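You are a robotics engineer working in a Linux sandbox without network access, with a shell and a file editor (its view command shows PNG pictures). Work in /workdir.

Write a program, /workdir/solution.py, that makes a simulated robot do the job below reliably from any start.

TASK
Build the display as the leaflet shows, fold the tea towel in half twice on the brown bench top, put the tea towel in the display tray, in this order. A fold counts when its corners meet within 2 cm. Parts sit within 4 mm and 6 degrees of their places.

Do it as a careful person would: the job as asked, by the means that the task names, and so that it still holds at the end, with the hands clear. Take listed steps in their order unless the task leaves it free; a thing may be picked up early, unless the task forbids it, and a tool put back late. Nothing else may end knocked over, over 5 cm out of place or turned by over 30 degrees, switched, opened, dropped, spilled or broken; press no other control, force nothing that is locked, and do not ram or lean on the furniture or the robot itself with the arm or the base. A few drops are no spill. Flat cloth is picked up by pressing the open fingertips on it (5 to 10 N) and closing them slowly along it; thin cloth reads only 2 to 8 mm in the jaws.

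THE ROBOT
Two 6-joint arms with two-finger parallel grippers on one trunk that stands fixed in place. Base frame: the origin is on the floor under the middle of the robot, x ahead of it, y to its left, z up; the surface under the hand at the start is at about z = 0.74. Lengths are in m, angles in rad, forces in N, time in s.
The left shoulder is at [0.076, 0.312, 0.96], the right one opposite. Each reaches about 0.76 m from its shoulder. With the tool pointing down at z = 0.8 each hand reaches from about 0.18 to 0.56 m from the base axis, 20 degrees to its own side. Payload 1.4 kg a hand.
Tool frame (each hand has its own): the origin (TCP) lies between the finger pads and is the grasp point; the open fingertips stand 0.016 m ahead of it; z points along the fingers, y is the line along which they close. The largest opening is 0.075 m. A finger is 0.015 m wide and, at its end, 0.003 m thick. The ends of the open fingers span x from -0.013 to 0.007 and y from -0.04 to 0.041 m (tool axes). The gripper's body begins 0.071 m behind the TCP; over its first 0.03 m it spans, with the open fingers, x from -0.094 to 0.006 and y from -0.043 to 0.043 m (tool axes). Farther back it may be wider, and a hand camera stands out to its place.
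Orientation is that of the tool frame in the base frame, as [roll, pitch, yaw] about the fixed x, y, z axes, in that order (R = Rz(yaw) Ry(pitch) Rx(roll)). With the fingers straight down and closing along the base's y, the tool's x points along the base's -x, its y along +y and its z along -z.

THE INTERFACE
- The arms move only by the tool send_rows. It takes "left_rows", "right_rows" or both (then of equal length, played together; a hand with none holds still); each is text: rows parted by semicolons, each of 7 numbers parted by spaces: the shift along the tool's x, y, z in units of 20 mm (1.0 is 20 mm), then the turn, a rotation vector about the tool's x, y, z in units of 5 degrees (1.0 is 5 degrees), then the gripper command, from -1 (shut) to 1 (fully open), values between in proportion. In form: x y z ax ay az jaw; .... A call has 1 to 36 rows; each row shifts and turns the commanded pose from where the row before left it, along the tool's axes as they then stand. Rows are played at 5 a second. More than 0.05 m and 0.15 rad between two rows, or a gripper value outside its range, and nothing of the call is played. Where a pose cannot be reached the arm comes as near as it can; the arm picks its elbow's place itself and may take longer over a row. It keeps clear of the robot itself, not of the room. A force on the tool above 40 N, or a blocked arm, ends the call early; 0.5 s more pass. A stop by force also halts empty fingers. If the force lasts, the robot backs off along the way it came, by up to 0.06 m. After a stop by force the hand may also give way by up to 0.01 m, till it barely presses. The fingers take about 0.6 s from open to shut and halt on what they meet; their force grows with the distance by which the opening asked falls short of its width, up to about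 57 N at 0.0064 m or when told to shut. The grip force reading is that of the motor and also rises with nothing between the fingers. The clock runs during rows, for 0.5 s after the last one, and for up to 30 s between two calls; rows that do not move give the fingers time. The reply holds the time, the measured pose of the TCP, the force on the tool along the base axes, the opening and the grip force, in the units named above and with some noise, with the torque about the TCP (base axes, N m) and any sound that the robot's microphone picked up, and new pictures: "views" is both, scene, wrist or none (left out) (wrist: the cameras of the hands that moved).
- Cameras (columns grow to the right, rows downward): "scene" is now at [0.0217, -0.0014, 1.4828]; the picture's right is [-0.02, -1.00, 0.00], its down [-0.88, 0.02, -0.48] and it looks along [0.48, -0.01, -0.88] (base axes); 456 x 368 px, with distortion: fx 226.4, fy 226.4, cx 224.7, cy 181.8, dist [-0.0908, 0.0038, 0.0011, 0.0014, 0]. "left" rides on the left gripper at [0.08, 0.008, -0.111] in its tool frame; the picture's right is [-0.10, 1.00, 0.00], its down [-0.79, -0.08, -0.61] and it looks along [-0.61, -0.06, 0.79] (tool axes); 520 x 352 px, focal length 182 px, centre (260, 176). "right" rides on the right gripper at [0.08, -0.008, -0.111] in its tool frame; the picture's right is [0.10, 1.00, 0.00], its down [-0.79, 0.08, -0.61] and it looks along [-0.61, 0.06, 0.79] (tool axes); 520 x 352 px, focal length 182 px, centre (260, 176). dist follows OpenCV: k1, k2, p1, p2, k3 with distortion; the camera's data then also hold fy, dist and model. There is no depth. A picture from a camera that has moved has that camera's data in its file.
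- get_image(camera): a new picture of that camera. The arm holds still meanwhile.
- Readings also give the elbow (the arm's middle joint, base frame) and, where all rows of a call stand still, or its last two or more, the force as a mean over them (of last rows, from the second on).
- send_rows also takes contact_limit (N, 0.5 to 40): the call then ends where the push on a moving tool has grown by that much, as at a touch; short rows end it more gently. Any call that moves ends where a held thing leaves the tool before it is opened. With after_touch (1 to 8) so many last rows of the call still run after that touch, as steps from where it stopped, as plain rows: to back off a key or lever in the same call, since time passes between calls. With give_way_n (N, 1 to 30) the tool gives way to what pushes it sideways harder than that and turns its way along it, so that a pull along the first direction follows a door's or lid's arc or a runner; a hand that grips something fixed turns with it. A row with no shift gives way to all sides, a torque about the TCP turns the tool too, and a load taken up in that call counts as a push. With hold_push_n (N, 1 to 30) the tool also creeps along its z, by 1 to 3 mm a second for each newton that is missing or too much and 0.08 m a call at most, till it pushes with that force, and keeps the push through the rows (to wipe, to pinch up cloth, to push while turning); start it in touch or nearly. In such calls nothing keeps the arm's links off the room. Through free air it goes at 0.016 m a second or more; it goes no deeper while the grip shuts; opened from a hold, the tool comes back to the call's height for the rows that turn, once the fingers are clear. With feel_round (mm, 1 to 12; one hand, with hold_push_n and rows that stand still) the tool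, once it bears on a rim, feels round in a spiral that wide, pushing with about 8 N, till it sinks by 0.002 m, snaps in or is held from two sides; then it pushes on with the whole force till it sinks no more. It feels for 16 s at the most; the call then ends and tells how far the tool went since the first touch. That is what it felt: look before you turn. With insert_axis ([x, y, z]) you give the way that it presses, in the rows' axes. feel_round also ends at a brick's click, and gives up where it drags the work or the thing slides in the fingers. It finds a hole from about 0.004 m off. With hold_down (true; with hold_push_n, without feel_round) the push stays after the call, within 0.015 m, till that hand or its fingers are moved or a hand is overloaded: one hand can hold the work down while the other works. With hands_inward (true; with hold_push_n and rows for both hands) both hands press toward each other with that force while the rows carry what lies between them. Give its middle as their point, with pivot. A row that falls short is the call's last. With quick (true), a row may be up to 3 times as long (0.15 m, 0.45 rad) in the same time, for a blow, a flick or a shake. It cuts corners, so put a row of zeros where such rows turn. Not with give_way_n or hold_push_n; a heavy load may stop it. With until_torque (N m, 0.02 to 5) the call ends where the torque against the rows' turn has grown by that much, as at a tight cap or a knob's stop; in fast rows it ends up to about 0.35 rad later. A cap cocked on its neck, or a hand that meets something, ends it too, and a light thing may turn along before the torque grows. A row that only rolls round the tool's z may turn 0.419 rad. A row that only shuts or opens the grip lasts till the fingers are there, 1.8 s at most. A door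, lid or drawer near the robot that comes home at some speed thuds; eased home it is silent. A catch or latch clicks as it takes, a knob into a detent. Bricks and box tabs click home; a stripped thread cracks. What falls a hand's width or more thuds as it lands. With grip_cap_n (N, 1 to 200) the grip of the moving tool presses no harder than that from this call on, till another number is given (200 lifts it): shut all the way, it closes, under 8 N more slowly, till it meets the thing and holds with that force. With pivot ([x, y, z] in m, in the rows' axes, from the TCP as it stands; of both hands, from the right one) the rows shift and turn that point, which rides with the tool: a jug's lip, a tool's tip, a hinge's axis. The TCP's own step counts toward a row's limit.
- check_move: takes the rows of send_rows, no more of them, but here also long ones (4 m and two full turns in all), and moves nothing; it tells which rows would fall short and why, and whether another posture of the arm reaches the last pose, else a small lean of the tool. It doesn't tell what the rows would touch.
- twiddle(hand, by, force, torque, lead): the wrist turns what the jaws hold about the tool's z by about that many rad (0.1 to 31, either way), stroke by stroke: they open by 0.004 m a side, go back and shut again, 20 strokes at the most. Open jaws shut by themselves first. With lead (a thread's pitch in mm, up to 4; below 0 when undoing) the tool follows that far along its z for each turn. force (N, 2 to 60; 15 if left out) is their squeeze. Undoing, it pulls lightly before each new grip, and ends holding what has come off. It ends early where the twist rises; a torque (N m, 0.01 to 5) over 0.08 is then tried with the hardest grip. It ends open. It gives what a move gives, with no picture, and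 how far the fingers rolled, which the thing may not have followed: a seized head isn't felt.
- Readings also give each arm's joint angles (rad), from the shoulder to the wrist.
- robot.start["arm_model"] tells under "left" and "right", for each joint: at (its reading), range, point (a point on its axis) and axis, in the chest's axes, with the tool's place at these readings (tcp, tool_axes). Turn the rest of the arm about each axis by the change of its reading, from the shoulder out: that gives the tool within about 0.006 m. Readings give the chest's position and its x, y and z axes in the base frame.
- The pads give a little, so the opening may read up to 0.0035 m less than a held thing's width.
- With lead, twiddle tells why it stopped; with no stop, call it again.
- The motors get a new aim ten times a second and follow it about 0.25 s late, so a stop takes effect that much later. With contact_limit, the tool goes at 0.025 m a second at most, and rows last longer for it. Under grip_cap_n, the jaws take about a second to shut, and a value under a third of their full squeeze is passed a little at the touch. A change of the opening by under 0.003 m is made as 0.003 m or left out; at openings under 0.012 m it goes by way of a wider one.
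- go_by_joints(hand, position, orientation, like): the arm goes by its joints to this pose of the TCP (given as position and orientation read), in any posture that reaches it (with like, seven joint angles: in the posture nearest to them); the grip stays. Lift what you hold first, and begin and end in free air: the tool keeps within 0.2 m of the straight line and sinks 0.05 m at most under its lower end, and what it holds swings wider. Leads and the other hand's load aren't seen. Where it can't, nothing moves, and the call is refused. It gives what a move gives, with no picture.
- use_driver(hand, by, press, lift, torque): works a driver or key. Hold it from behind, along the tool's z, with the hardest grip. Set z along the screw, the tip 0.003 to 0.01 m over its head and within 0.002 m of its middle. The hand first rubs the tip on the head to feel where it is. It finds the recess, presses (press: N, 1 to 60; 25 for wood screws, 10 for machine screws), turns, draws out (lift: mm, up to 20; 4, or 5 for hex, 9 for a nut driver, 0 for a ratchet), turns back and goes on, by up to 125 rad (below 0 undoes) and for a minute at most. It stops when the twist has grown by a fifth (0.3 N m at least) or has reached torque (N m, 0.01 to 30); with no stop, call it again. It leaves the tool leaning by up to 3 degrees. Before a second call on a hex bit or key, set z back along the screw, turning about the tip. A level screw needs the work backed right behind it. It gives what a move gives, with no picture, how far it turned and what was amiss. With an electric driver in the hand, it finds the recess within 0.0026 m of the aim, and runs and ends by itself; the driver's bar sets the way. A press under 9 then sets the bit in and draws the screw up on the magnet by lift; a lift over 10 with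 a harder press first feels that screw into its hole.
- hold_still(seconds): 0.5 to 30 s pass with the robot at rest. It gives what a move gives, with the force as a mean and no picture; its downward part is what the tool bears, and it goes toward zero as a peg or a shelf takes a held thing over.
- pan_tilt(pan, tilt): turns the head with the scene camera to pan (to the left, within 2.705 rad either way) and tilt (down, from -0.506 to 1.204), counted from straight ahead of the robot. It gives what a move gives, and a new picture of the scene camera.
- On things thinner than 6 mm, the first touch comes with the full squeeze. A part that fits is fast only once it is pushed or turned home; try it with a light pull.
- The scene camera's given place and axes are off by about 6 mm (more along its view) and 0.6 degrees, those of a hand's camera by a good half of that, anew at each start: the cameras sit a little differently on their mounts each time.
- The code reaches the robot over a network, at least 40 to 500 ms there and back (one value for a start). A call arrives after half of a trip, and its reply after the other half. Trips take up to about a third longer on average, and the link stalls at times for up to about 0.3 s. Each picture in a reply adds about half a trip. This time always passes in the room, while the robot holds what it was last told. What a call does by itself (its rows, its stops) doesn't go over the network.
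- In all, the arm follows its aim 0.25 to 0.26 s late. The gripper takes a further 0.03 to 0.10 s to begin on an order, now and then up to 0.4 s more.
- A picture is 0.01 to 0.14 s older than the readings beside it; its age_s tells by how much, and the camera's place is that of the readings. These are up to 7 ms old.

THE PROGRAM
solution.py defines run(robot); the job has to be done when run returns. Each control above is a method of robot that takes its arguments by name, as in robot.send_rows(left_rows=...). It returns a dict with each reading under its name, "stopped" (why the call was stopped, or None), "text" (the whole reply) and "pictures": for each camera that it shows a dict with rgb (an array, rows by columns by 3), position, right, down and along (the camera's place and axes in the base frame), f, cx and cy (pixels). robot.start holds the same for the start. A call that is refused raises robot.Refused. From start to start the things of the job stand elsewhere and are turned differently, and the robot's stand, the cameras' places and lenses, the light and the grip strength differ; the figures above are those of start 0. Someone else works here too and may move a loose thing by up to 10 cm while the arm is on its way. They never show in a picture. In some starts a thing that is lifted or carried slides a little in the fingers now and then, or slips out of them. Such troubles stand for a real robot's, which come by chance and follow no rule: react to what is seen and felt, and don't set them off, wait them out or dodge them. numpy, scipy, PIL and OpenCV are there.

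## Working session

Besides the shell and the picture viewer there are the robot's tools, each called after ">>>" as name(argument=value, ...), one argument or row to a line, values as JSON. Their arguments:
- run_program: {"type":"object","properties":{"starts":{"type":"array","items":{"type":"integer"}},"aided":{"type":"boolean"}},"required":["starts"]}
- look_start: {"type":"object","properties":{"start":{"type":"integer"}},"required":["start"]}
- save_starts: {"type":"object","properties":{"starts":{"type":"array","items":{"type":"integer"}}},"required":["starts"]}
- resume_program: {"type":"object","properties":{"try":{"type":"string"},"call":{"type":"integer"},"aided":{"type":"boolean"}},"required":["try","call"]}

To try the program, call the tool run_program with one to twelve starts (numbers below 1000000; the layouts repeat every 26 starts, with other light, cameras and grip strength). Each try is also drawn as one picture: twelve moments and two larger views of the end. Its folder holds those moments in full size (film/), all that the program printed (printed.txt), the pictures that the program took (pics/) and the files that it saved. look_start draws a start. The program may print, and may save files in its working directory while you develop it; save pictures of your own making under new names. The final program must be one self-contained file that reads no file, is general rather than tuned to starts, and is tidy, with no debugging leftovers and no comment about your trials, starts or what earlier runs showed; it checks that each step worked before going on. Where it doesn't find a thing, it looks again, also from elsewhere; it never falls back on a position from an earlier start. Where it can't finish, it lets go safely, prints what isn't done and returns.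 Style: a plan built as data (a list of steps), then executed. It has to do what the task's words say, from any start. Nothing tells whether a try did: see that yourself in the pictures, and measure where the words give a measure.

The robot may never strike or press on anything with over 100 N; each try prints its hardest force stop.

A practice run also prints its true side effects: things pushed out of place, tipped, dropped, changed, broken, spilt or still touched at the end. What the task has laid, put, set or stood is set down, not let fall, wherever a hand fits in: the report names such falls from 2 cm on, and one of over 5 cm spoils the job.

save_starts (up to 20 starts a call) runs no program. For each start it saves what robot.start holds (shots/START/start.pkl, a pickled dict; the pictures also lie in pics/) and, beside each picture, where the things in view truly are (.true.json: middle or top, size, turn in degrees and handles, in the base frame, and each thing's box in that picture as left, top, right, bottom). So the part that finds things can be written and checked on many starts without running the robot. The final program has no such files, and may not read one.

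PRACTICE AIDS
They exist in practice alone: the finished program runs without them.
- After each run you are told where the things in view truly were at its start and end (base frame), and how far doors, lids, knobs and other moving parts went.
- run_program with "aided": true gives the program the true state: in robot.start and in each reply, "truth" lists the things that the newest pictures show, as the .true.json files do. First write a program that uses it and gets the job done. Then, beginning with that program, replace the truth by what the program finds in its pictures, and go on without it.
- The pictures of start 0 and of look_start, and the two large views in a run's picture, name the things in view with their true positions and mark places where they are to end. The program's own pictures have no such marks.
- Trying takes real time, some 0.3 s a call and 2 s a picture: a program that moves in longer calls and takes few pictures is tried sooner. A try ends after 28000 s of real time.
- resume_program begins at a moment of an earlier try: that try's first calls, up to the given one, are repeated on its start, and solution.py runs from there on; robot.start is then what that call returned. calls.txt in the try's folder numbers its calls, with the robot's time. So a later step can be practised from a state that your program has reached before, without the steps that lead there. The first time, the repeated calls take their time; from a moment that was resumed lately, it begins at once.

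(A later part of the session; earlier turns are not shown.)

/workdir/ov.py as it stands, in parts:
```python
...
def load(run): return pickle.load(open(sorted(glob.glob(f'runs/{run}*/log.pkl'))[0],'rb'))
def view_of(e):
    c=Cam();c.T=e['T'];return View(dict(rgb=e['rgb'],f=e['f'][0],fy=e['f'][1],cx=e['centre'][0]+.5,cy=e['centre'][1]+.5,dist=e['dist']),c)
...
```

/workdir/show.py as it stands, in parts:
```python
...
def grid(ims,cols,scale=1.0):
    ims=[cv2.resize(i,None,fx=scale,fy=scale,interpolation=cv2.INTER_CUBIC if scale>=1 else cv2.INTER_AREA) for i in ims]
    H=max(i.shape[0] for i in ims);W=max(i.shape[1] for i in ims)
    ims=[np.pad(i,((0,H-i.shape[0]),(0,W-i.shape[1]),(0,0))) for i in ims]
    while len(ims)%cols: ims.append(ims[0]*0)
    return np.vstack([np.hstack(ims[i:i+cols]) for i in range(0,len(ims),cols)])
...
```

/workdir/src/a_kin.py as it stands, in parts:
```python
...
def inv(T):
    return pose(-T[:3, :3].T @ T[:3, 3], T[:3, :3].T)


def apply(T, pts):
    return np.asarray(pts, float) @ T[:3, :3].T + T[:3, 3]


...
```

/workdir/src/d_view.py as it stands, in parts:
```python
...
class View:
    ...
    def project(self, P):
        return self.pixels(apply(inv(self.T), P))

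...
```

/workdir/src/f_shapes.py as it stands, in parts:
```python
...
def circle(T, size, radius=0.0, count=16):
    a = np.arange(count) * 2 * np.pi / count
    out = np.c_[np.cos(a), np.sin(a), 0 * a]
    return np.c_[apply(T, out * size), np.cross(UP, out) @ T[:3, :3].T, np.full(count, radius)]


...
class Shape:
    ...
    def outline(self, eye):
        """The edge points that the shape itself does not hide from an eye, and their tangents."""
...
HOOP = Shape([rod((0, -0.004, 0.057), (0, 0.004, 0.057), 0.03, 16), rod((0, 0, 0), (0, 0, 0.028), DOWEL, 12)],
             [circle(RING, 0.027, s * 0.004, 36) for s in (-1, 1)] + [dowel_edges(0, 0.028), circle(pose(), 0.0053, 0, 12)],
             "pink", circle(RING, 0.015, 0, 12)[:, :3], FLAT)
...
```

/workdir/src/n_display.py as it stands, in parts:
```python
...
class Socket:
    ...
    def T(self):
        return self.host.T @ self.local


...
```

```bash
cd /workdir && cat src/a_kin.py src/c_solid.py exp/harness.py mk.py ov.py exp/ins4.py ed.py lib.py
```

```text
import time
from functools import cache
from itertools import islice

import cv2
import numpy as np
from scipy import ndimage
from scipy.spatial import ConvexHull
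from scipy.spatial.transform import Rotation

UP = np.array([0.0, 0.0, 1.0])
SIDE = {"left": -1.0, "right": 1.0}
Q_LOW = np.array([-2.583, -1.535, 0.035, -1.535, 0.035, -2.059])
Q_HIGH = np.array([3.019, 2.059, 3.054, 1.535, 3.106, 2.059])
TOOL_AT_ZERO = np.array([[0.0, 0, 1], [0, 1, 0], [-1, 0, 0]])
WRIST_TO_TCP = np.array([0.044, 0.0, 0.1663])
UPPER, FORE, FORE_BEND, WRIST = 0.264, 0.25224, 0.24017, 0.074


def unit(v):
    v = np.asarray(v, float)
    return v / np.linalg.norm(v)


def rot(v):
    return cv2.Rodrigues(np.asarray(v, float))[0]


def rotvec(R):
    return Rotation.from_matrix(R).as_rotvec()


def rx(a):
    c, s = np.cos(a), np.sin(a)
    return np.array([[1, 0, 0], [0, c, -s], [0, s, c]])


def ry(a):
    c, s = np.cos(a), np.sin(a)
    return np.array([[c, 0, s], [0, 1, 0], [-s, 0, c]])


def rz(a):
    c, s = np.cos(a), np.sin(a)
    return np.array([[c, -s, 0], [s, c, 0], [0, 0, 1]])


def pose(p=(0, 0, 0), R=None):
    T = np.eye(4)
    T[:3, 3] = p
    if R is not None:
        T[:3, :3] = R
    return T


def inv(T):
    return pose(-T[:3, :3].T @ T[:3, 3], T[:3, :3].T)


def apply(T, pts):
    return np.asarray(pts, float) @ T[:3, :3].T + T[:3, 3]


def shifted(T, d):
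    return pose(T[:3, 3] + d, T[:3, :3])


def wrap(a):
    return (a + np.pi) % (2 * np.pi) - np.pi


def tool_axes(heading, tilt=0.0):
    """Fingers down, the camera looking along `heading`; `tilt` swings the fingers that way."""
    return rz(heading) @ ry(np.pi / 2 - tilt) @ TOOL_AT_ZERO


def arm_base(side):
    return np.array([0.06, -0.3 * SIDE[side], 0.96])


def links(side, q):
    """Shoulder, elbow, wrist joint, wrist centre and the tool's pose for six joint angles."""
    s = SIDE[side]
    A = rz(s * q[0])
    shoulder = arm_base(side) + A[:, 0] * 0.02
    elbow = shoulder + A @ np.array([np.sin(q[1]), 0, np.cos(q[1])]) * UPPER
    a = q[1] + q[2] - FORE_BEND
    joint = elbow + A @ np.array([np.sin(a), 0, np.cos(a)]) * FORE
    B = A @ ry(q[1] + q[2] + q[3] - np.pi / 2)
    centre = joint + B[:, 0] * WRIST
    R = B @ rz(-s * (q[4] - np.pi / 2)) @ rx(s * q[5]) @ TOOL_AT_ZERO
    return shoulder, elbow, joint, centre, pose(centre + R @ WRIST_TO_TCP, R)


def fk(side, q):
    return links(side, q)[4]


def ik(side, T):
    """Elbow-up joint angles for a tool pose, or None where the arm is too short."""
    s = SIDE[side]
    R = T[:3, :3]
    w = T[:3, 3] - R @ WRIST_TO_TCP - arm_base(side)
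    azimuth = np.arctan2(w[1], w[0])
    M = rz(-azimuth) @ R @ TOOL_AT_ZERO.T
    pitch = np.arctan2(-M[2, 0], M[0, 0])
    yaw = np.arcsin(np.clip(M[1, 0], -1, 1))
    roll = np.arctan2(-M[1, 2], M[1, 1])
    r = np.hypot(w[0], w[1]) - 0.02 - WRIST * np.cos(pitch)
    z = w[2] + WRIST * np.sin(pitch)
    c = (r * r + z * z - UPPER ** 2 - FORE ** 2) / (2 * UPPER * FORE)
    if abs(c) > 1:
        return None
    bend = np.arccos(c)
    q1 = np.arctan2(r, z) - np.arctan2(FORE * np.sin(bend), UPPER + FORE * np.cos(bend))
    q2 = bend + FORE_BEND
    return np.array([s * azimuth, q1, q2, pitch + np.pi / 2 - q1 - q2, np.pi / 2 - s * yaw, s * roll])


def blend(A, B, t):
    R = rot(rotvec(B[:3, :3] @ A[:3, :3].T) * t) @ A[:3, :3]
    return pose(A[:3, 3] + (B[:3, 3] - A[:3, 3]) * t, R)


def gap(A, B):
    """Distance and angle between two poses."""
    return np.linalg.norm(A[:3, 3] - B[:3, 3]), np.linalg.norm(rotvec(A[:3, :3].T @ B[:3, :3]))


def line(A, B, stride=0.025, turn=0.1):
    d, a = gap(A, B)
    n = max(1, int(np.ceil(max(d / stride, a / turn))))
    return [blend(A, B, (k + 1) / n) for k in range(n)]


def heading_of(v):
    return np.arctan2(v[1], v[0])


class Solid:
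    """A convex body, given by its corners."""

    def __init__(self, corners):
        self.corners = np.asarray(corners, float)
        hull = ConvexHull(self.corners)
        self.planes = np.unique(hull.equations.round(6) + 0.0, axis=0)
        self.edges = [self.corners[np.delete(face, k)] for i, face in enumerate(hull.simplices)
                      for k, j in enumerate(hull.neighbors[i])
                      if j > i and hull.equations[i, :3] @ hull.equations[j, :3] < 0.999]
        self.skin = np.vstack([np.linspace(a, b, 2 + min(30, int(np.linalg.norm(b - a) / 0.008))) for a, b in self.edges])
        self.middle = (self.corners.min(0) + self.corners.max(0)) / 2
        self.radius = np.linalg.norm(self.corners - self.middle, axis=1).max()

    def distance(self, P):
        return (P @ self.planes[:, :3].T + self.planes[:, 3]).max(-1)

    def hides(self, eye, P, grow):
        """Which points lie in or behind this body, grown a little, as seen from the eye."""
        start = self.planes[:, :3] @ eye + self.planes[:, 3] - grow
        slope = (P - eye) @ self.planes[:, :3].T
        cut = -start / np.where(np.abs(slope) < 1e-12, 1e-12, slope)
        enter = np.where(slope < 0, cut, 0).max(1)
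        leave = np.where(slope >= 0, cut, 1).min(1)
        return np.maximum(enter, 0) < np.minimum(leave, 1)


def slabs(*layers):
    """The hull of rectangles, each given as (x0, x1, y0, y1, z)."""
    return Solid([[x, y, z] for x0, x1, y0, y1, z in layers for x in (x0, x1) for y in (y0, y1)])


def box(x, y, z0, z1):
    return slabs((-x / 2, x / 2, -y / 2, y / 2, z0), (-x / 2, x / 2, -y / 2, y / 2, z1))


def frame_along(a, b):
    """A pose at a whose z axis points to b."""
    z = unit(np.subtract(b, a))
    x = unit(np.cross([0, 1, 0] if abs(z[1]) < 0.9 else [1, 0, 0], z))
    return pose(a, np.column_stack([x, np.cross(z, x), z]))


def rod(a, b, radius, sides=8):
    angles = (np.arange(sides) + 0.5) * 2 * np.pi / sides
    ring = radius * np.c_[np.cos(angles), np.sin(angles), 0 * angles]
    return Solid(apply(frame_along(a, b), np.r_[ring, ring + UP * np.linalg.norm(np.subtract(b, a))]))


def placed(solids, T):
    return [(solid, T) for solid in solids]


def clearance(first, second, enough=0.03):
    """The least distance between two lists of placed solids, counted up to `enough`."""
    if not first or not second:
        return enough
    A, B = ([(apply(T, s.middle), s.radius) for s, T in group] for group in (first, second))
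    apart = np.linalg.norm(np.array([c for c, _ in A])[:, None] - np.array([c for c, _ in B]), axis=2)
    apart -= np.array([r for _, r in A])[:, None] + np.array([r for _, r in B])
    least = enough
    for i, j in zip(*np.nonzero(apart < enough)):
        (a, Ta), (b, Tb) = first[i], second[j]
        D = inv(Tb) @ Ta
        if b.distance(apply(D, a.middle)) - a.radius < least:
            least = min(least, b.distance(apply(D, a.skin)).min(), a.distance(apply(inv(D), b.skin)).min())
    return least


FINGER = [slabs((-0.005, 0.005, 0, 0.003, 0.016), (-0.052, 0.005, 0, 0.014, -0.034), (-0.052, 0.005, 0, 0.022, -0.066)),
          slabs((-0.052, -0.040, 0, 0.014, -0.034), (-0.094, -0.040, 0, 0.024, -0.052), (-0.094, 0.005, 0, 0.024, -0.069))]
FINGERS = {1: FINGER, -1: [Solid(s.corners * [1, -1, 1]) for s in FINGER]}
PALM = [slabs((-0.092, 0.002, -0.042, 0.042, -0.061), (-0.088, -0.004, -0.042, 0.042, -0.088)),
        slabs((-0.095, -0.060, -0.016, 0.016, -0.090), (-0.095, -0.060, -0.016, 0.016, -0.112)),
        rod([-0.044, 0, -0.088], [-0.044, 0, -0.200], 0.032, 10)]
LENS = {side: [rod([0.075, -0.008 * s, -0.105], [0.093, -0.008 * s, -0.128], 0.017, 6),
               rod([-0.02, 0, -0.125], [0.085, -0.008 * s, -0.118], 0.005, 4)] for side, s in SIDE.items()}
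UPPER_ARM = rod([0, 0, -0.03], [0, 0, UPPER + 0.03], 0.05, 6)
FOREARM = rod([0, 0, -0.03], [0, 0, FORE + 0.03], 0.045, 6)
WRIST_MOTOR = slabs((-WRIST - 0.03, 0.032, -0.036, 0.036, 0.028), (-0.035, 0.032, -0.032, 0.032, 0.098))


def fingers(T, width):
    return [(s, T @ pose([0, sign * width / 2, 0])) for sign in FINGERS for s in FINGERS[sign]]


def hand_solids(side, T, width):
    return fingers(T, width) + placed(PALM + LENS[side], T)


def link_solids(side, q):
    shoulder, elbow, joint, centre, _ = links(side, q)
    wrist = pose(centre, rz(SIDE[side] * q[0]) @ ry(q[1] + q[2] + q[3] - np.pi / 2))
    return [(WRIST_MOTOR, wrist), (FOREARM, frame_along(elbow, joint)), (UPPER_ARM, frame_along(shoulder, elbow))]


# ---- development harness ----
import pickle,os,re,glob,traceback
np.set_printoptions(precision=3, suppress=True, linewidth=190)
NAME={'tray':'display tray','post block':'post block','sign':'dark green sign','label':'cream label block','hoop':'little woven hoop','first post':'sign post','second post':'sign post'}
class Spy:
    def __init__(s,robot,n): s.robot,s.n,s.start,s.Refused,s.pending,s.truth,s.t,s.log=robot,n,robot.start,robot.Refused,None,None,0,[]
    def flush(s):
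        if s.pending:
            v,n,cam=s.pending;s.pending=None;w=DEV['job'].world
            s.log.append(dict(n=n,cam=cam,rgb=v.rgb.astype(np.uint8),T=v.T,f=v.f,centre=v.centre,dist=v.dist,truth=s.truth,notes=DEV['notes'],towel=w.towel,
                things={t.name:t.T for t in w.things if t.known},tools={h:(a.tool,a.width) for h,a in w.arm.items()},extra=DEV.pop('extra',None)))
            DEV['notes']=[]
    def __getattr__(s,name):
        def call(**k):
            s.flush();r=getattr(s.robot,name)(**k);s.n+=1;s.t=r.get('time_s',s.t);s.truth=r.get('truth',s.truth)
            if r.get('stopped'): print('  [%d] stopped: %s'%(s.n,str(r['stopped'])[:150]))
            return r
        return call
DEV=dict(notes=[])
def dev_names():
    out={k:v for k,v in globals().items() if isinstance(v,(type,Shape))}
    out['spy']=DEV['spy'];return out
def dev_save():
    names={id(v):k for k,v in dev_names().items()}
    class P(pickle.Pickler):
        def persistent_id(s,o): return names.get(id(o))
    with open('state_%d.pkl'%DEV['spy'].n,'wb') as f: P(f).dump((DEV['job'],DEV['step']))
def dev_load(path):
    names=dev_names()
    class U(pickle.Unpickler):
        def persistent_load(s,k): return names[k]
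    return U(open(path,'rb')).load()
def dev_wrap(cls,name,before=None,after=None):
    f=getattr(cls,name)
    def g(*a,**k):
        if before: before(*a)
        r=f(*a,**k)
        if after: after(r,*a)
        return r
    setattr(cls,name,g)
def dev_err(thing):
    c=[t for t in DEV['spy'].truth or [] if t['name']==NAME.get(thing.name) and 'centre' in t]
    if not c: return ''
    t=min(c,key=lambda t:np.linalg.norm(thing.middle-t['centre']))
    return '%s yaw %.0f tilt %.0f/%s'%(((thing.middle-t['centre'])*1000).round().astype(int),(np.degrees(heading_of(thing.T[:3,0]))-t['yaw']+90)%180-90,np.degrees(np.arccos(min(1,thing.T[2,2]))),t.get('tilt'))
def _pic(v,w,*a): DEV['spy'].pending=(v,DEV['spy'].n,a[0] if isinstance(a[0],str) else 'scene')
dev_wrap(World,'picture',after=_pic);dev_wrap(World,'turn_head',after=_pic)
def _match(r,m,*a): DEV.setdefault('m',[]).append('q%.2f s%.2f n%d'%(m.quality,m.score,m.count))
dev_wrap(Match,'__init__',after=_match)
def _see(r,w,v,t):
    if r is not None: DEV['notes'].append('%s %s %s u%.0f %s'%(t.name,r,'|'.join(DEV.get('m',[])[-2:]),getattr(w.belief,'surprise',0),dev_err(t)))
    DEV['m']=[]
dev_wrap(World,'see',after=_see)
def _reach(r,e,T):
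    if not DEV.setdefault('at',[]) or np.abs(DEV['at'][-1]-r).max()>1e-6: DEV['at'].append(r)
dev_wrap(Entry,'reached',after=_reach)
def _slide(r,*a):
    if CONFIG.get('verbose',1) or not r: print('  ',DEV['spy'].n,r,' '.join('%.0f,%.0f,%.1f'%tuple(o) for o in DEV['at']))
    DEV['at']=[]
dev_wrap(Job,'slide_in',after=_slide)
def _act(name):
    def f(job,*a):
        if CONFIG.get('verbose',1): print(' %d %.0fs %s'%(DEV['spy'].n,DEV['spy'].t,name),*[x if isinstance(x,str) else x.name for x in a if isinstance(x,(str,Thing))])
        dev_save()
    return f
for _n in CONFIG.get('acts','pick set_down hand_over insert drag_tray').split(): dev_wrap(Job,_n,before=_act(_n))
def run(robot):
    res=CONFIG.get('resume');spy=DEV['spy']=Spy(robot,res[1] if res else 0);t0=time.time()
    if res: job,first=dev_load(glob.glob('/workdir/runs/%s*/state_%d.pkl'%res)[0])
    else: job,first=Job(World(spy)),0
    DEV['job']=job;first=CONFIG.get('first',first)
    try:
        if 'experiment' in globals(): DEV['step']=first;return experiment(job)
        plan=make_plan(job)
        for k,step_ in list(enumerate(plan))[first:CONFIG.get('last',99)+1]:
            if k in CONFIG.get('skip',()): continue
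            DEV['step']=k;dev_save()
            if CONFIG.get('verbose',1)>1: print('%d %.0fs == %d %s'%(spy.n,spy.t,k,step_[0]))
            if not carry_out(job,step_): break
            DEV['step']=k+1;dev_save()
    except Exception as e: print(spy.n,repr(e),'<',' < '.join('%s:%d'%(f.name,f.lineno) for f in traceback.extract_tb(e.__traceback__)[::-1][:6]))
    finally:
        spy.flush();pickle.dump(spy.log,open('log.pkl','wb'));print('calls',spy.n,'sim %.0fs real %.0fs'%(spy.t,time.time()-t0))
import sys,glob
src=''.join(open(f).read() for f in sorted(glob.glob('/workdir/src/*.py')))
if sys.argv[1:]==['final']: out=src
else:
    cfg=eval('dict(%s)'%' '.join(sys.argv[1:]))
    out=src+'\nCONFIG=%r\n'%cfg+open('/workdir/exp/harness.py').read()+(open('/workdir/exp/%s.py'%cfg['exp']).read() if 'exp' in cfg else '')
compile(out,'s','exec');open('/workdir/solution.py','w').write(out)
"""ov.py RUN cols scale n[:x0,y0,x1,y1]...  (n = call number, or a-b range); no n: list notes. RAW=1: no overlay"""
from lib import *
import os
SH={'leaflet':LEAFLET,'tray':TRAY,'post block':BLOCK,'sign':SIGN,'label':LABEL,'hoop':HOOP,'first post':POST,'second post':POST}
class Cam: pass
def load(run): return pickle.load(open(sorted(glob.glob(f'runs/{run}*/log.pkl'))[0],'rb'))
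def view_of(e):
    c=Cam();c.T=e['T'];return View(dict(rgb=e['rgb'],f=e['f'][0],fy=e['f'][1],cx=e['centre'][0]+.5,cy=e['centre'][1]+.5,dist=e['dist']),c)
def draw(e,scale,crop=None):
    v=view_of(e);im=cv2.resize(e['rgb'][:,:,::-1],None,fx=scale,fy=scale,interpolation=cv2.INTER_CUBIC)
    if not os.environ.get('RAW'):
        for name,T in e['things'].items():
            P,_=SH[name].outline(apply(inv(T),v.T[:3,3]));uv=v.project(apply(T,P))
            for p in np.rint((uv[v.shows(uv)]+.5)*scale-.5).astype(int): cv2.circle(im,tuple(map(int,p)),int(scale>1.9),(0,255,0),-1)
        for pts in (e.get('extra') or []):
            uv=v.project(np.atleast_2d(pts))
            for p in np.rint((uv[v.shows(uv)]+.5)*scale-.5).astype(int): cv2.circle(im,tuple(map(int,p)),1,(0,0,255),-1)
    if e['cam']!='scene': im=im[::-1,::-1]
    if crop: x0,y0,x1,y1=[int(c*scale) for c in crop];im=im[y0:y1,x0:x1]
    im=im.copy();cv2.putText(im,'%d %s'%(e['n'],e['cam']),(3,12),0,0.45,(0,0,255),1);return im
if __name__=='__main__':
    if len(sys.argv)<=3:
        lo,hi=map(int,sys.argv[2].split('-')) if len(sys.argv)>2 else (0,9999)
        for e in load(sys.argv[1]):
            if lo<=e['n']<=hi: print(e['n'],e['cam'][0],'; '.join(e['notes']))
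        sys.exit()
    ims=[]
    for run in sys.argv[1].split(','):
        L=load(run)
        for a in sys.argv[4:]:
            a,*c=a.split(':');crop=list(map(int,c[0].split(','))) if c else None
            if a.startswith('L'): sel=L[-int(a[1:]):][:1]
            else: lo,hi=(list(map(int,a.split('-')))*2)[:2];sel=[e for e in L if lo<=e['n']<=hi]
            ims+=[draw(e,float(sys.argv[3]),crop) for e in sel]
    cv2.imwrite('v/a.png',grid(ims,int(sys.argv[2]),1))
def experiment(job):
    _,_,part,socket=make_plan(job)[DEV['step']];arm=job.arm['right'];w=job.world
    things=[t for t in w.things if w.tray in (t,t.parent)]+[part]
    if 'way' in CONFIG: WAYS[part.shape]=CONFIG['way']
    job.make_way('left',socket.T[:3,3]);job.care=0.5
    for k,off in enumerate(CONFIG['offs']):
        e=list(islice(job.entries(part,Grasp(inv(part.local),arm.width),socket),2))[k*2//len(CONFIG['offs'])]
        job.carry_to('right',part,e.over(20))
        if k%(len(CONFIG['offs'])//2)==0: job.watch(part,e.seat);print(e.axes[:2].ravel())
        job.look('left',things);job.look('right',things)
        print(off,'grip',(apply(part.local,part.shape.middle)*1000).round(0),'%.0f'%np.degrees(np.arctan2(part.local[0,2],-part.local[2,2])),end='')
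        e.start=e.start+off;job.slide_in(part,e);w.picture('left');w.belief.forget(w.tray,STANDING/3,1.0);w.belief.forget(part,part.play/3,1.0)
        job.rig.move('right',shifted(arm.tool,UP*0.04),0.004,free=False)
def sub(f,a,b):
    f='/workdir/src/'+f+'.py' if '/' not in f else f
    s=open(f).read();assert s.count(a)==1,(f,a,s.count(a));open(f,'w').write(s.replace(a,b))
def between(f,a,b,new):
    f='/workdir/src/'+f+'.py' if '/' not in f else f
    s=open(f).read();i=s.index(a);j=s.index(b,i+1) if b else len(s);open(f,'w').write(s[:i]+new+s[j:])
import glob,pickle,json,sys
for _f in sorted(glob.glob('/workdir/src/*.py')): exec(compile(open(_f).read(),_f,'exec'))
from show import grid
np.set_printoptions(precision=3,suppress=True,linewidth=180)
def wire(v,solids,scale=2,flip=True,col=(0,255,0)):
    im=cv2.resize(v.rgb[:,:,::-1].astype(np.uint8),None,fx=scale,fy=scale,interpolation=cv2.INTER_CUBIC)
    for s,T in solids:
        P=apply(inv(v.T)@T,s.skin);P=P[P[:,2]>0.01]
        if len(P)<3: continue
        uv=np.clip((v.pixels(P)+0.5)*scale-0.5,-5000,5000)
        cv2.polylines(im,[cv2.convexHull(np.rint(uv).astype(np.int32))],True,col,1)
    return im[::-1,::-1].copy() if flip else im
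def load_state(run,n):
    names={k:v for k,v in globals().items() if isinstance(v,(type,Shape))};names['spy']=None
    class U(pickle.Unpickler):
        def persistent_load(s,k): return names[k]
    return U(open(glob.glob(f'/workdir/runs/{run}*/state_{n}.pkl')[0],'rb')).load()
def who(job,side,q,ignore=()):
    arm=job.arm[side];o=job.arm[OTHER[side]];mine=arm.solids(q,arm.width);held=[s for t in job.held(side) for s in placed(t.shape.solids,arm.tool_at(q)@t.local)]
    groups={t.name:t.solids for t in job.world.things if t not in job.held(side) and t not in ignore};groups.update(bench=BENCH,beam=BEAM,other=o.solids(o.q,o.width))
    out={k:round(clearance(mine[:-1]+held,g),4) for k,g in groups.items()};out['self']=round(clearance(mine[:-3]+held,mine[-1:]),4)
    return {k:float(v) for k,v in out.items() if v<0.03}
```

```bash
cd /workdir && ls; ls runs | tail -30; ls v | head -40; cat exp/e6.py exp/dev.py; cat dry.py; cat shots/0/pics/*scene*.true.json | head -80
```

```text
cal1.pkl
cal2.pkl
dry.py
ed.py
exp
fit1.pkl
fit2.pkl
fit3_0.pkl
fit3_9.pkl
kin0.py
lib.py
mk.py
mont.py
old
ov.py
pics
plot.py
runs
shots
show.py
sl.py
solution.py
src
start0
t1.py
t10.py
t11.py
t12.py
t13.py
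t14.py
t15.py
t16.py
t17.py
t18.py
t19.py
t19b.py
t2.py
t20.py
t21.py
t22.py
t23.py
t24.py
t3.py
t4.py
t5.py
t6.py
t7.py
t8.py
t9.py
v
012_start33
012_start35
012_start37
012_start41
012_start47
012_start49
013_start0
014_start0
015_start0
016_start0
017_start0
018_start0
019_start0
020_start0
021_start0
021_start12
021_start3
021_start9
022_start0
022_start12
022_start3
022_start9
023_start0
023_start3
023_start9
024_start0
024_start12
024_start3
024_start9
025_start9
a.png
d0.txt
d1.txt
m0.png
m1.png
m2.png
def run(robot):
    g=G(robot); print(os.getcwd())
    import re
    k=int(re.findall(r'start(\d+)',os.getcwd())[0])//26 if 'start' in os.getcwd() else 0
    W,hd,dx,dy,F=[(0.07,0,0.02,0.04,8),(0.07,np.pi/2,0.025,0.02,8),(0.07,np.pi/4,0.03,0.03,8),(0.05,np.pi/2,0.03,0.02,8)][k%4]
    try:
        C=g.towel('0')
        P={'right':C[0]+[dx,dy,0],'left':C[3]+[dx,-dy,0]}
        Q={'right':C[1]+[-dx,dy,0],'left':C[2]+[-dx,-dy,0]}
        H={h:-hd*SIDE[h] for h in P}
        if hd>1.5: H={h:hd*SIDE[h] for h in P}
        for h in P:
            P[h][2]=0.757;Q[h][2]=0.772
            g.jump(h,pose(P[h]+[0,0,0.06],tool_axes(H[h],0)))
        g.set_jaws({h:W for h in P})
        g.press({h:pose(P[h],tool_axes(H[h])) for h in P},F)
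        g.snap('right','down')
        g.set_jaws({h:0 for h in P},rows=12)
        for h in P: print(h,g.arm[h].tool[:3,3],g.arm[h].force,g.arm[h].width); g.snap(h,'shut')
        g.towel('shut')
        def arc(h,u): return pose(P[h]+(Q[h]-P[h])*(1-np.cos(np.pi*u))/2+UP*0.12*np.sin(np.pi*u)+[0,SIDE[h]*0.006*min(1,u*10),0],ry(-0.4*u)@tool_axes(H[h]))
        g.follow({h:[arc(h,u) for u in np.linspace(0.02,0.5,15)] for h in P})
        g.towel('top');g.snap('left');g.snap('right');print(g.stopped,[g.arm[h].width for h in P])
        g.follow({h:[arc(h,u) for u in np.linspace(0.5,1,15)] for h in P})
        g.towel('end');g.snap('left');g.snap('right');print(g.stopped,[g.arm[h].width for h in P])
        g.set_jaws({h:0.05 for h in P},rows=5)
        g.follow({h:line(g.arm[h].tool,shifted(g.arm[h].tool,UP*0.1),0.015) for h in P})
        g.snap('left');g.snap('right')
        g.park(); g.towel('done')
    finally: g.dump()

import pickle,os
np.set_printoptions(precision=3, suppress=True, linewidth=170)
class G(Body):
    log=[]
    def snap(s,c,tag=''):
        r=s.robot.get_image(camera=c); p=r['pictures'][c]
        s.log.append(dict(cam=c,pic=p,tag=tag,truth=r.get('truth'),arms={h:dict(q=a.q,aim=a.aim,width=a.width) for h,a in s.arm.items()})); return p
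    def dump(s): pickle.dump(s.log,open('log.pkl','wb'))
    def towel(g,tag='',cam='scene',pr=True):
        g.snap(cam,tag); t=[t for t in g.log[-1]['truth'] if t['name']=='tea towel'][0]
        if pr: print(tag,(np.array(t['own_corners'])*1000).round().astype(int).tolist(),t['top_z'],t['lies_open'])
        return np.array(t['own_corners'])
    def park(g):
        for h in SIDE: g.jump(h,pose([0.25,-0.5*SIDE[h],1.0],tool_axes(-0.5*SIDE[h],0.2)))
    def press(g,P,force):
        g.follow({h:line(g.arm[h].tool,shifted(P[h],-UP*0.008),0.006) for h in P})
        z={h:g.arm[h].tool[2,3] for h in P}
        g.play({h:[g.arm[h].aim+g.arm[h].joints(shifted(P[h],UP*(z[h]-P[h][2,3]-force/550)))-g.arm[h].joints(shifted(P[h],-UP*0.008))]*3 for h in P})
"""dry.py SEED layouts... : kinematic dry run of the plan (perception replaced by truth plus noise)"""
from lib import *
from t18 import truth_world
import traceback
DEAD_BAND[:]=0;BACKLASH[:]=0
class Fake:
    Refused=Exception
    def __init__(s,job): s.job=job;s.n=0;s.rows=0;s.grip={h:0 for h in SIDE}
def play(rig,aims,jaws=None,**o):
    rows=rig.rows_for(aims,jaws or {});F.n+=1;F.rows+=len(next(iter(rows.values())))
    for h,r in rows.items():
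        a=rig.arm[h];a.aim=a.joints.q=np.clip(r[-1][:6],Q_LOW,Q_HIGH);a.jaw=r[-1][6];a.width=max((a.jaw+1)/2*OPENING,F.grip[h])
        over=np.abs(a.aim-r[-1][:6]).max()
        if over>0.02: F.notes.append('limit %s %.2f'%(h,over))
    return True
Rig.play=play;Arm.learn=lambda a:None
World.picture=lambda w,c:c;World.turn_head=lambda w,*a:'scene';World.orient_tray=lambda *a:None
World.see=lambda w,v,t:True
def wrapm(cls,name,before=None,after=None):
    f=getattr(cls,name)
    def g(*a,**k):
        if before: before(*a)
        r=f(*a,**k)
        if after: after(*a)
        return r
    setattr(cls,name,g)
def noisy(job,side,thing,grasp):
    a=job.arm[side];pads=pose(UP*PAD);d=np.clip(F.rng.normal(0,1,6),-2,2)*np.r_[.002,.0003,.002,.01,.04,.01]
    thing.local=pads@step(d)@inv(pads)@thing.local
wrapm(Job,'grip',lambda j,h,t,g:F.grip.__setitem__(h,g.width),noisy)
wrapm(Job,'drag_tray',lambda j,*a:F.grip.__setitem__('right',0.006))
wrapm(Job,'let_go',lambda j,h,*a:F.grip.__setitem__(h,0))
def slide(job,part,e):
    job.rig.move('right',e.over(0)@inv(part.local));ok=F.rng.random()<0.8
    if ok: job.rig.move('right',e.seat@inv(part.local))
    w=job.world;w.tray.local=w.tray.local@step(F.rng.normal(0,1,6)*np.r_[.002,.002,0,0,0,.01]);return ok
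Job.slide_in=slide
for nm in 'pick set_down hand_over insert drag_tray'.split():
    wrapm(Job,nm,lambda j,*a,nm=nm:F.notes.append(nm[0]+''.join(x[0].upper() for x in a if isinstance(x,str))+('' if j.care==1 else '(%.1f)'%j.care)))
def dry(n,seed,first=4,last=99):
    global F
    w,job=truth_world(n);F=Fake(job);F.rng=np.random.default_rng([seed,n]);F.notes=[];t0=time.time()
    for h,a in w.arm.items():
        T=a.tool;a.joints.local=np.radians(F.rng.normal(0,1,6)*[.25,1,1.7,3,1.2,2.5]);a.joints.q=a.aim=a.solve(T);a.width=OPENING;a.jaw=1
        a.joints.parent.local=pose(F.rng.normal(0,.006,3))
    try:
        for name,f,*a in make_plan(job)[first:last+1]: F.notes.append('|');f(*a)
    except Exception as e: F.notes.append('FAIL '+repr(e)+' < '.join(f.name for f in traceback.extract_tb(e.__traceback__)[::-1][:5]))
    print(n,' '.join(F.notes),'%.0fs'%(time.time()-t0),flush=True);return job
if __name__=='__main__':
    for n in map(int,sys.argv[2:]): dry(n,int(sys.argv[1]))
{"time_s": 0.0, "things": [{"name": "display tray", "centre": [0.516, -0.34, 0.754], "size": [0.235, 0.324, 0.028], "yaw": -53.0, "tilt": 0, "foot_top_z": [0.74, 0.768], "box": [265, 120, 356, 207]}, {"name": "sign post", "centre": [0.56, 0.523, 0.799], "size": [0.012, 0.012, 0.11], "yaw": 166.0, "tilt": 0, "foot_top_z": [0.744, 0.854], "box": [75, 136, 91, 154]}, {"name": "sign post", "centre": [0.549, 0.48, 0.799], "size": [0.012, 0.012, 0.11], "yaw": 166.0, "tilt": 0, "foot_top_z": [0.744, 0.854], "box": [85, 138, 101, 155]}, {"name": "dark green sign", "centre": [0.363, 0.565, 0.765], "size": [0.17, 0.02, 0.05], "yaw": 139.0, "tilt": 0, "foot_top_z": [0.74, 0.79], "box": [39, 176, 87, 217]}, {"name": "cream label block", "centre": [0.317, 0.4, 0.763], "size": [0.07, 0.012, 0.046], "yaw": -12.0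, "tilt": 0, "foot_top_z": [0.74, 0.786], "box": [94, 195, 112, 219]}, {"name": "little woven hoop", "centre": [0.534, 0.417, 0.788], "size": [0.062, 0.012, 0.088], "yaw": -104.0, "tilt": 0, "foot_top_z": [0.744, 0.832], "box": [100, 145, 116, 158]}, {"name": "tea towel", "centre": [0.445, 0.11, 0.741], "corners": [[0.279, -0.123, 0.741], [0.596, -0.127, 0.745], [0.604, 0.335, 0.741], [0.287, 0.338, 0.741]], "top_z": 0.745, "own_corners": [[0.279, -0.123, 0.741], [0.596, -0.127, 0.745], [0.604, 0.335, 0.741], [0.287, 0.338, 0.741]], "lies_open": 1.0, "box": [122, 143, 254, 220]}, {"name": "brown bench top", "top": [0.63, 0.1, 0.74], "size": [1.34, 0.78], "yaw": -90.0}, {"name": "display tray", "top": [0.506, -0.348, 0.745], "size": [0.223, 0.288], "yaw": -53.0}, {"name": "post block", "centre": [0.546, 0.465, 0.751], "size": [0.17, 0.05, 0.022], "yaw": -104.0, "tilt": 0, "foot_top_z": [0.74, 0.762], "box": [80, 146, 125, 167]}]}
```

View /workdir/start0/pics/000_scene.png

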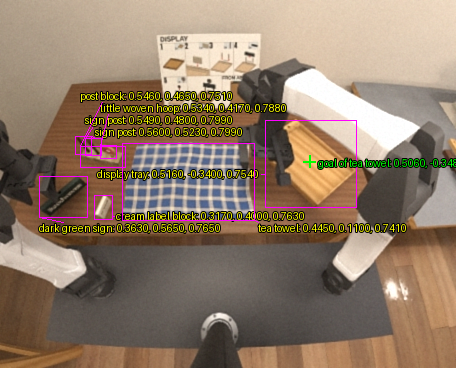

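```bash
cd /workdir; ls pics old runs/025_start9 | head -60; ls runs | head -70 | tr '\n' ' '
```

```text
old:
a_kin.py
b_motion.py

pics:

runs/025_start9:
calls.txt
film
film.png
log.pkl
pics
printed.txt
solution.py
002_start1 004_start3 005_start3 006_start3 006_start8 007_start12 007_start3 007_start9 008_start3 009_start0 010_start13 010_start39 010_start65 011_start3 012_start28 012_start32 012_start33 012_start35 012_start37 012_start41 012_start47 012_start49 013_start0 014_start0 015_start0 016_start0 017_start0 018_start0 019_start0 020_start0 021_start0 021_start12 021_start3 021_start9 022_start0 022_start12 022_start3 022_start9 023_start0 023_start3 023_start9 024_start0 024_start12 024_start3 024_start9 025_start9 
```

```bash
cd /workdir && python3 ov.py 024_start3 300-400 | cut -c1-230; python3 ov.py 024_start3 0-14 | cut -c1-100
```

```text
303 r tray True q0.89 s1.23 n110 u1 [-1  5  1] yaw -0 tilt 0/0; sign True q1.00 s1.57 n103 u32 [1 2 0] yaw 0 tilt 3/0
304 l tray True q0.65 s0.94 n124|q0.63 s0.99 n127 u10 [-1  2  1] yaw 0 tilt 0/0; label True q0.61 s0.73 n51|q0.46 s0.89 n50 u7 [1 3 2] yaw 0 tilt 3/0; first post True q0.88 s1.34 n24 u2 [0 3 1] yaw 78 tilt 1/0; second post True q0
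305 s tray True q0.78 s1.35 n112 u1 [-1  2  1] yaw -0 tilt 0/0; sign True q0.83 s1.40 n126 u15 [-1  2  2] yaw -0 tilt 1/0
306 s post block False q0.31 s0.47 n62|q0.31 s0.46 n58 u15 ; hoop False q0.00 s0.02 n40|q0.00 s0.02 n40 u15 
310 l post block True q0.99 s1.48 n107 u6 [-2  7  0] yaw -1 tilt 0/0; hoop True q0.56 s1.06 n53|q0.58 s1.07 n53 u22 [-3  6  0] yaw 2 tilt 1/0
312 l post block True q0.97 s1.41 n70 u6 [-2  6 -1] yaw -1 tilt 0/0; hoop False q0.42 s1.05 n51|q0.45 s1.05 n51 u6 [-3  6  0] yaw 2 tilt 1/0
3 l 
5 r 
6 s 
8 l post block True q0.75 s1.23 n100|q0.75 s1.23 n100 u4 [0 2 0] yaw 0 tilt 0/0; sign True q0.88 s0.
10 l post block True q0.81 s1.17 n117 u0 [-1  3  0] yaw 0 tilt 0/0; sign True q0.99 s1.13 n105 u3 [1
12 l post block True q0.73 s1.07 n81|q0.73 s1.06 n80 u3 [0 5 0] yaw 1 tilt 0/0; sign True q0.98 s0.8
14 l post block True q0.78 s1.20 n120 u3 [0 6 0] yaw 1 tilt 0/0; label True q0.84 s1.05 n85 u2 [1 5 
```

```bash
cd /workdir && RAW=1 python3 ov.py 024_start3 2 1.6 6:130,10,300,130 304 310 312
```

```text
(no output)
```

View /workdir/v/a.png

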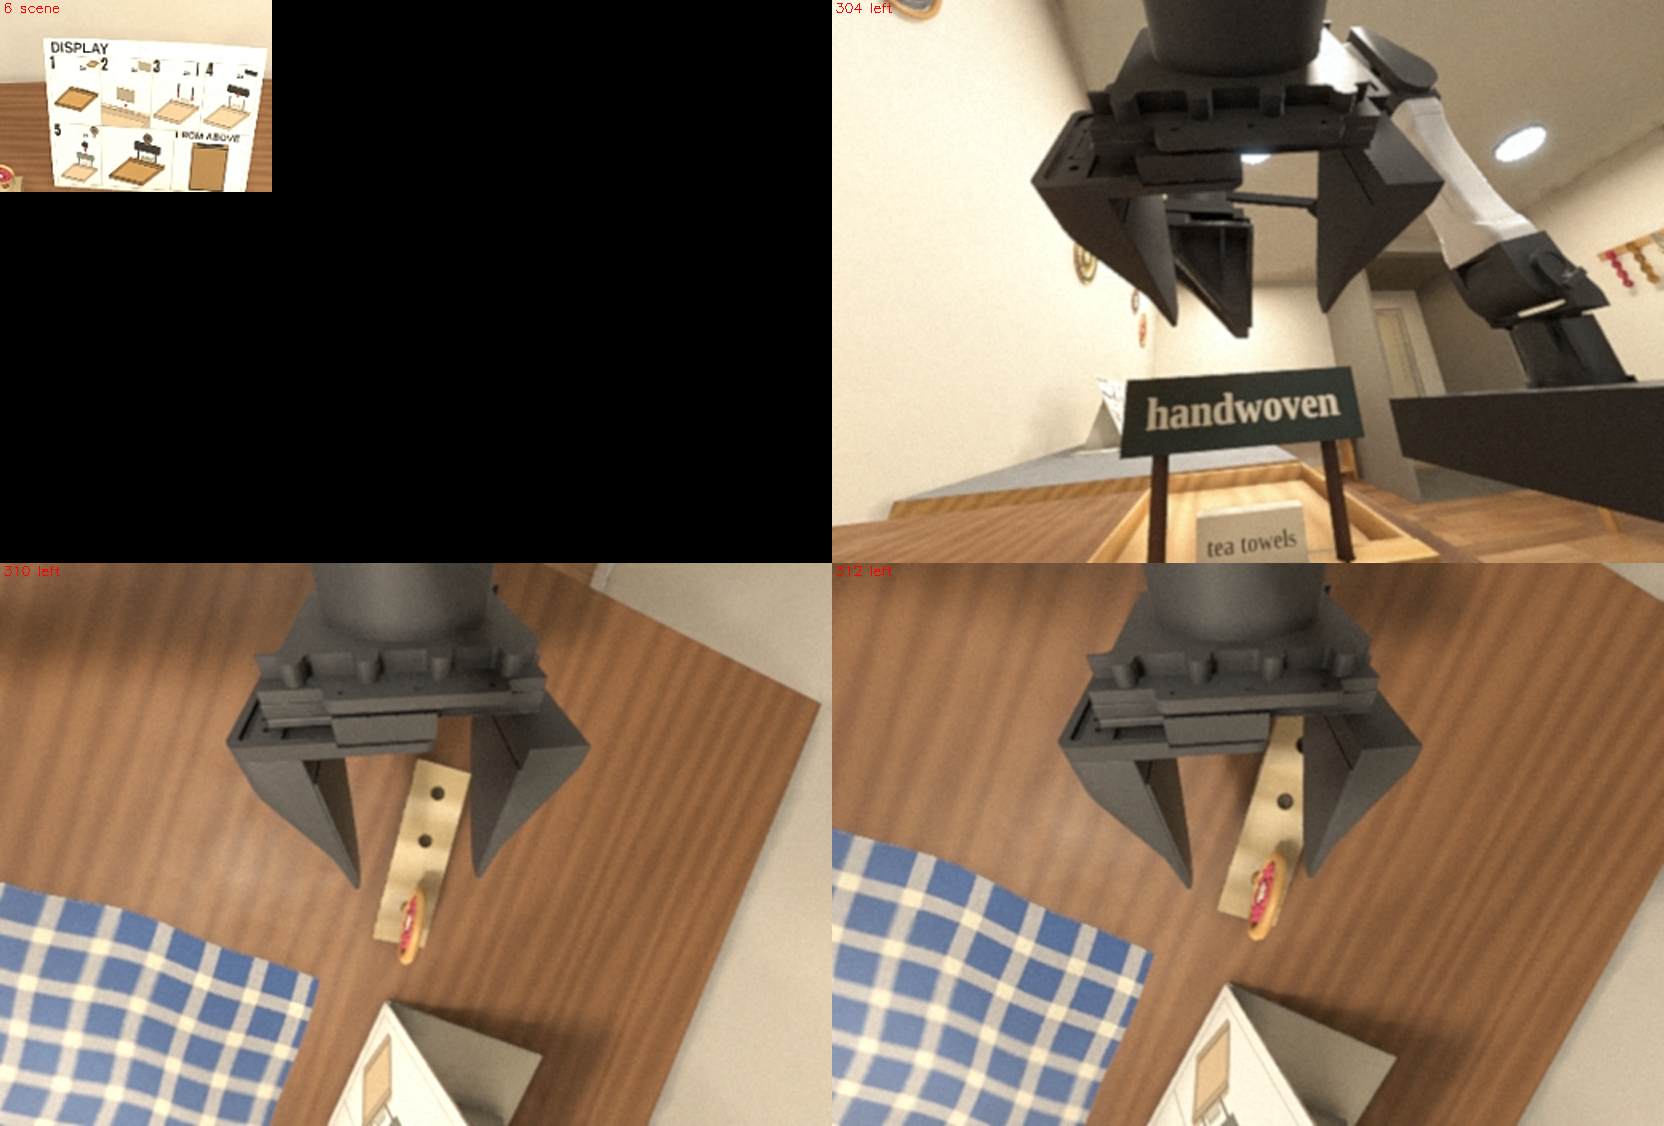

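```bash
cd /workdir && python3 ov.py 024_start9 300-400 | cut -c1-330;  python3 ov.py 024_start0 280-400 | cut -c1-250; cat runs/024_start9/printed.txt | tail -12;  cat runs/024_start0/printed.txt | tail -12
```

```text
 116 229s pick left first post
 129 255s hand_over first post
 147 294s insert first post
   164 True 1,-4,-3.5 2,-1,-5.7 2,-1,-5.7 2,-1,-4.9 2,-1,-6.5 -0,1,-15.8 1,0,-21.1 0,3,-21.7
 170 340s pick left second post
 182 365s hand_over second post
 200 405s insert second post
   217 False 0,-3,-5.1 1,5,-7.2 5,9,-7.5 5,10,-7.6 5,15,-9.6 5,25,-6.4 5,29,-8.6 6,32,-9.3
 218 452s insert second post
   235 False -1,-4,-5.2 -2,2,-6.8 -2,4,-8.5 -10,4,-11.5 -12,5,-13.9 -23,4,2.6 -27,2,4.9
236 Trouble('no way to get the second post to its place') < fit:1691 < carry_out:1782 < run:1866
calls 236 sim 495s real 568s
 101 186s pick left first post
 113 211s hand_over first post
 130 247s insert first post
   148 True -1,-4,-1.8 1,-0,-2.0 4,-1,-4.2 4,-0,-4.0 3,-0,-6.6 1,1,-17.6 2,2,-22.6 2,2,-23.2
 154 292s pick left second post
 167 319s hand_over second post
 185 358s insert second post
   202 False -1,-4,-4.7 0,2,-6.9 3,6,-7.2 3,8,-7.7 2,12,-9.1 2,22,-7.6 2,25,-9.1
 203 399s insert second post
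   220 False -2,-4,-2.0 -1,7,-4.2 -0,8,-7.3 -4,11,-7.5 -4,15,-9.2 -5,22,-4.3 -4,23,-5.2
221 Trouble('no way to get the second post to its place') < fit:1691 < carry_out:1782 < run:1866
calls 221 sim 440s real 462s
```

```bash
cd /workdir && for r in runs/02*; do echo $r $(grep -c hoop $r/printed.txt); done; python3 ov.py 024_start12 300-400 | cut -c1-260
```

```text
runs/020_start0 0
runs/021_start0 0
runs/021_start12 0
runs/021_start3 0
runs/021_start9 0
runs/022_start0 0
runs/022_start12 0
runs/022_start3 0
runs/022_start9 0
runs/023_start0 0
runs/023_start3 2
runs/023_start9 0
runs/024_start0 0
runs/024_start12 5
runs/024_start3 2
runs/024_start9 0
runs/025_start9 0
300 s post block False q0.00 s0.03 n46|q0.14 s0.19 n101 u26 ; hoop False q0.02 s0.12 n42|q0.08 s0.19 n40 u26 
304 l post block True q0.97 s1.43 n86 u11 [-1  1  0] yaw 0 tilt 0/0; hoop False q0.55 s0.48 n63|q0.52 s0.50 n63 u11 [-1  1 -1] yaw 1 tilt 0/0
306 l post block True q0.98 s1.50 n65 u7 [-1  2  0] yaw 0 tilt 0/0; hoop False q0.50 s0.49 n53|q0.58 s0.53 n53 u7 [-1  1 -1] yaw 1 tilt 0/0
315 l hoop False q0.45 s0.31 n50|q0.54 s0.49 n32 u7 [-1  2  0] yaw -0 tilt 1/1
318 l hoop True q0.31 s0.58 n49|q0.57 s0.61 n42 u5 [-1 -2  3] yaw -9 tilt 39/30
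320 r hoop True q0.73 s0.79 n63|q0.85 s0.85 n61 u15 [ 1 -1  2] yaw -9 tilt 38/30
322 r hoop True q0.61 s0.79 n64|q0.73 s0.81 n65 u2 [ 2 -1  1] yaw -8 tilt 38/30
330 r hoop True q0.54 s0.75 n46|q0.65 s0.78 n43 u6 [2 0 0] yaw -9 tilt 39/30
332 r hoop True q0.53 s0.66 n47|q0.65 s0.73 n51 u3 [ 9 -1  3] yaw 1 tilt 25/13
335 l sign True q0.80 s1.42 n118 u24 [2 0 8] yaw -0 tilt 12/11; hoop True q0.88 s1.25 n48 u5 [ 2 -2  6] yaw -0 tilt 13/13
336 r tray True q0.93 s0.85 n45 u1 [ 3 -2  0] yaw 0 tilt 0/0; sign True q0.71 s1.02 n70|q0.67 s1.01 n70 u27 [ 2 -1  6] yaw 1 tilt 13/11; hoop True q0.69 s0.72 n45|q0.83 s0.81 n47 u2 [ 4 -1  4] yaw 0 tilt 13/13
350 r hoop True q0.76 s1.06 n49 u9 [ 6  0 -2] yaw 1 tilt 7/7
352 r sign True q0.76 s0.92 n95 u21 [-11 -12   6] yaw 8 tilt 16/18; hoop True q0.78 s1.04 n49 u1 [ 5 -1 -2] yaw 1 tilt 7/7
353 l tray False q0.57 s0.60 n54|q0.64 s0.66 n55 u1 [  6 -10   0] yaw 7 tilt 0/0; sign True q0.53 s1.25 n135|q0.53 s1.25 n135 u4 [-12  -9   6] yaw 9 tilt 16/18; label True q0.75 s1.00 n40 u23 [-11 -13  -1] yaw 11 tilt 17/12; second post True q1.00 s1.32 n29 u3
354 r sign True q0.64 s0.78 n96|q0.74 s0.74 n96 u24 [-15 -12   7] yaw 9 tilt 15/18; hoop True q0.66 s0.84 n47|q0.74 s0.90 n58 u16 [ 1 -1  4] yaw 6 tilt 4/7
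372 r hoop True q0.68 s0.68 n53|q0.79 s0.73 n51 u5 [-1 -2  1] yaw 10 tilt 43/32
374 r tray True q0.70 s0.89 n68|q0.67 s0.87 n68 u8 [ 4 -5  0] yaw 1 tilt 0/0; sign False q0.36 s0.38 n59|q0.41 s0.36 n60 u8 [37 45 90] yaw -0 tilt 15/90; hoop True q0.62 s0.68 n53|q0.62 s0.68 n53 u1 [-1 -2  3] yaw 9 tilt 43/33
375 l sign False q0.13 s0.20 n122|q0.14 s0.19 n119 u1 [37 45 90] yaw -0 tilt 15/90; second post True q0.91 s1.15 n22 u10 [ 1 -8  0] yaw 82 tilt 3/0; hoop True q0.59 s1.29 n46|q0.89 s1.44 n47 u7 [ 5 -2  2] yaw 4 tilt 33/33
376 r tray True q0.64 s0.88 n72|q0.73 s0.89 n72 u4 [-1 -6  0] yaw 1 tilt 0/0; sign False q0.42 s0.44 n83|q0.45 s0.46 n82 u4 [31 45 90] yaw -1 tilt 15/90; hoop True q0.61 s0.64 n48|q0.73 s0.72 n51 u18 [ 3 -2 -1] yaw 7 tilt 33/33
392 r tray True q0.72 s1.05 n76|q0.73 s1.08 n104 u6 [ 12 -14   0] yaw 1 tilt 0/0; sign False q0.40 s0.36 n98|q0.34 s0.34 n85 u6 [43 36 90] yaw -0 tilt 15/90; label False q0.15 s0.33 n29|q0.12 s0.29 n28 u6 [  6 -18   6] yaw 1 tilt 17/0; second post False q0.39 
393 l sign False q0.19 s0.25 n92|q0.20 s0.28 n92 u6 [43 36 90] yaw -0 tilt 15/90; second post True q0.96 s1.20 n26 u27 [ -3 -16   0] yaw 84 tilt 3/0; hoop False q0.15 s0.27 n37|q0.08 s0.11 n38 u27 
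394 s sign False q0.22 s0.39 n67|q0.26 s0.40 n64 u27 [27 39 90] yaw 1 tilt 15/90; hoop False q0.08 s0.07 n23|q0.00 s0.06 n20 u27 
```

```bash
cd /workdir && python3 - <<'E'
from ov import *
L=load('024_start12');ims=[]
for e in L:
    if e['n'] in (304,306,315,318,320,322,330,332,335,336,350,375):
        v=view_of(e);T=e['things']['hoop'];c=v.project(apply(T,[0,0,0.045]))
        size=np.linalg.norm(apply(T,[0,0,0.045])-v.T[:3,3]);h=0.06*182/size
        s=130/h;M=np.array([[s,0,130-c[0]*s],[0,s,130-c[1]*s]])
        im=cv2.warpAffine(e['rgb'][:,:,::-1],M,(260,260),flags=cv2.INTER_CUBIC)
        P,_=HOOP.outline(apply(inv(T),v.T[:3,3]));uv=v.project(apply(T,P))@M[:,:2].T+M[:,2]
        for p in np.rint(uv).astype(int): cv2.circle(im,tuple(map(int,p)),1,(0,255,0),-1)
        im=im[::-1,::-1].copy();cv2.putText(im,'%d %s'%(e['n'],e['cam']),(3,12),0,0.45,(0,0,255),1);ims.append(im)
cv2.imwrite('v/a.png',grid(ims,4,1))
E
```

```text
(no output)
```

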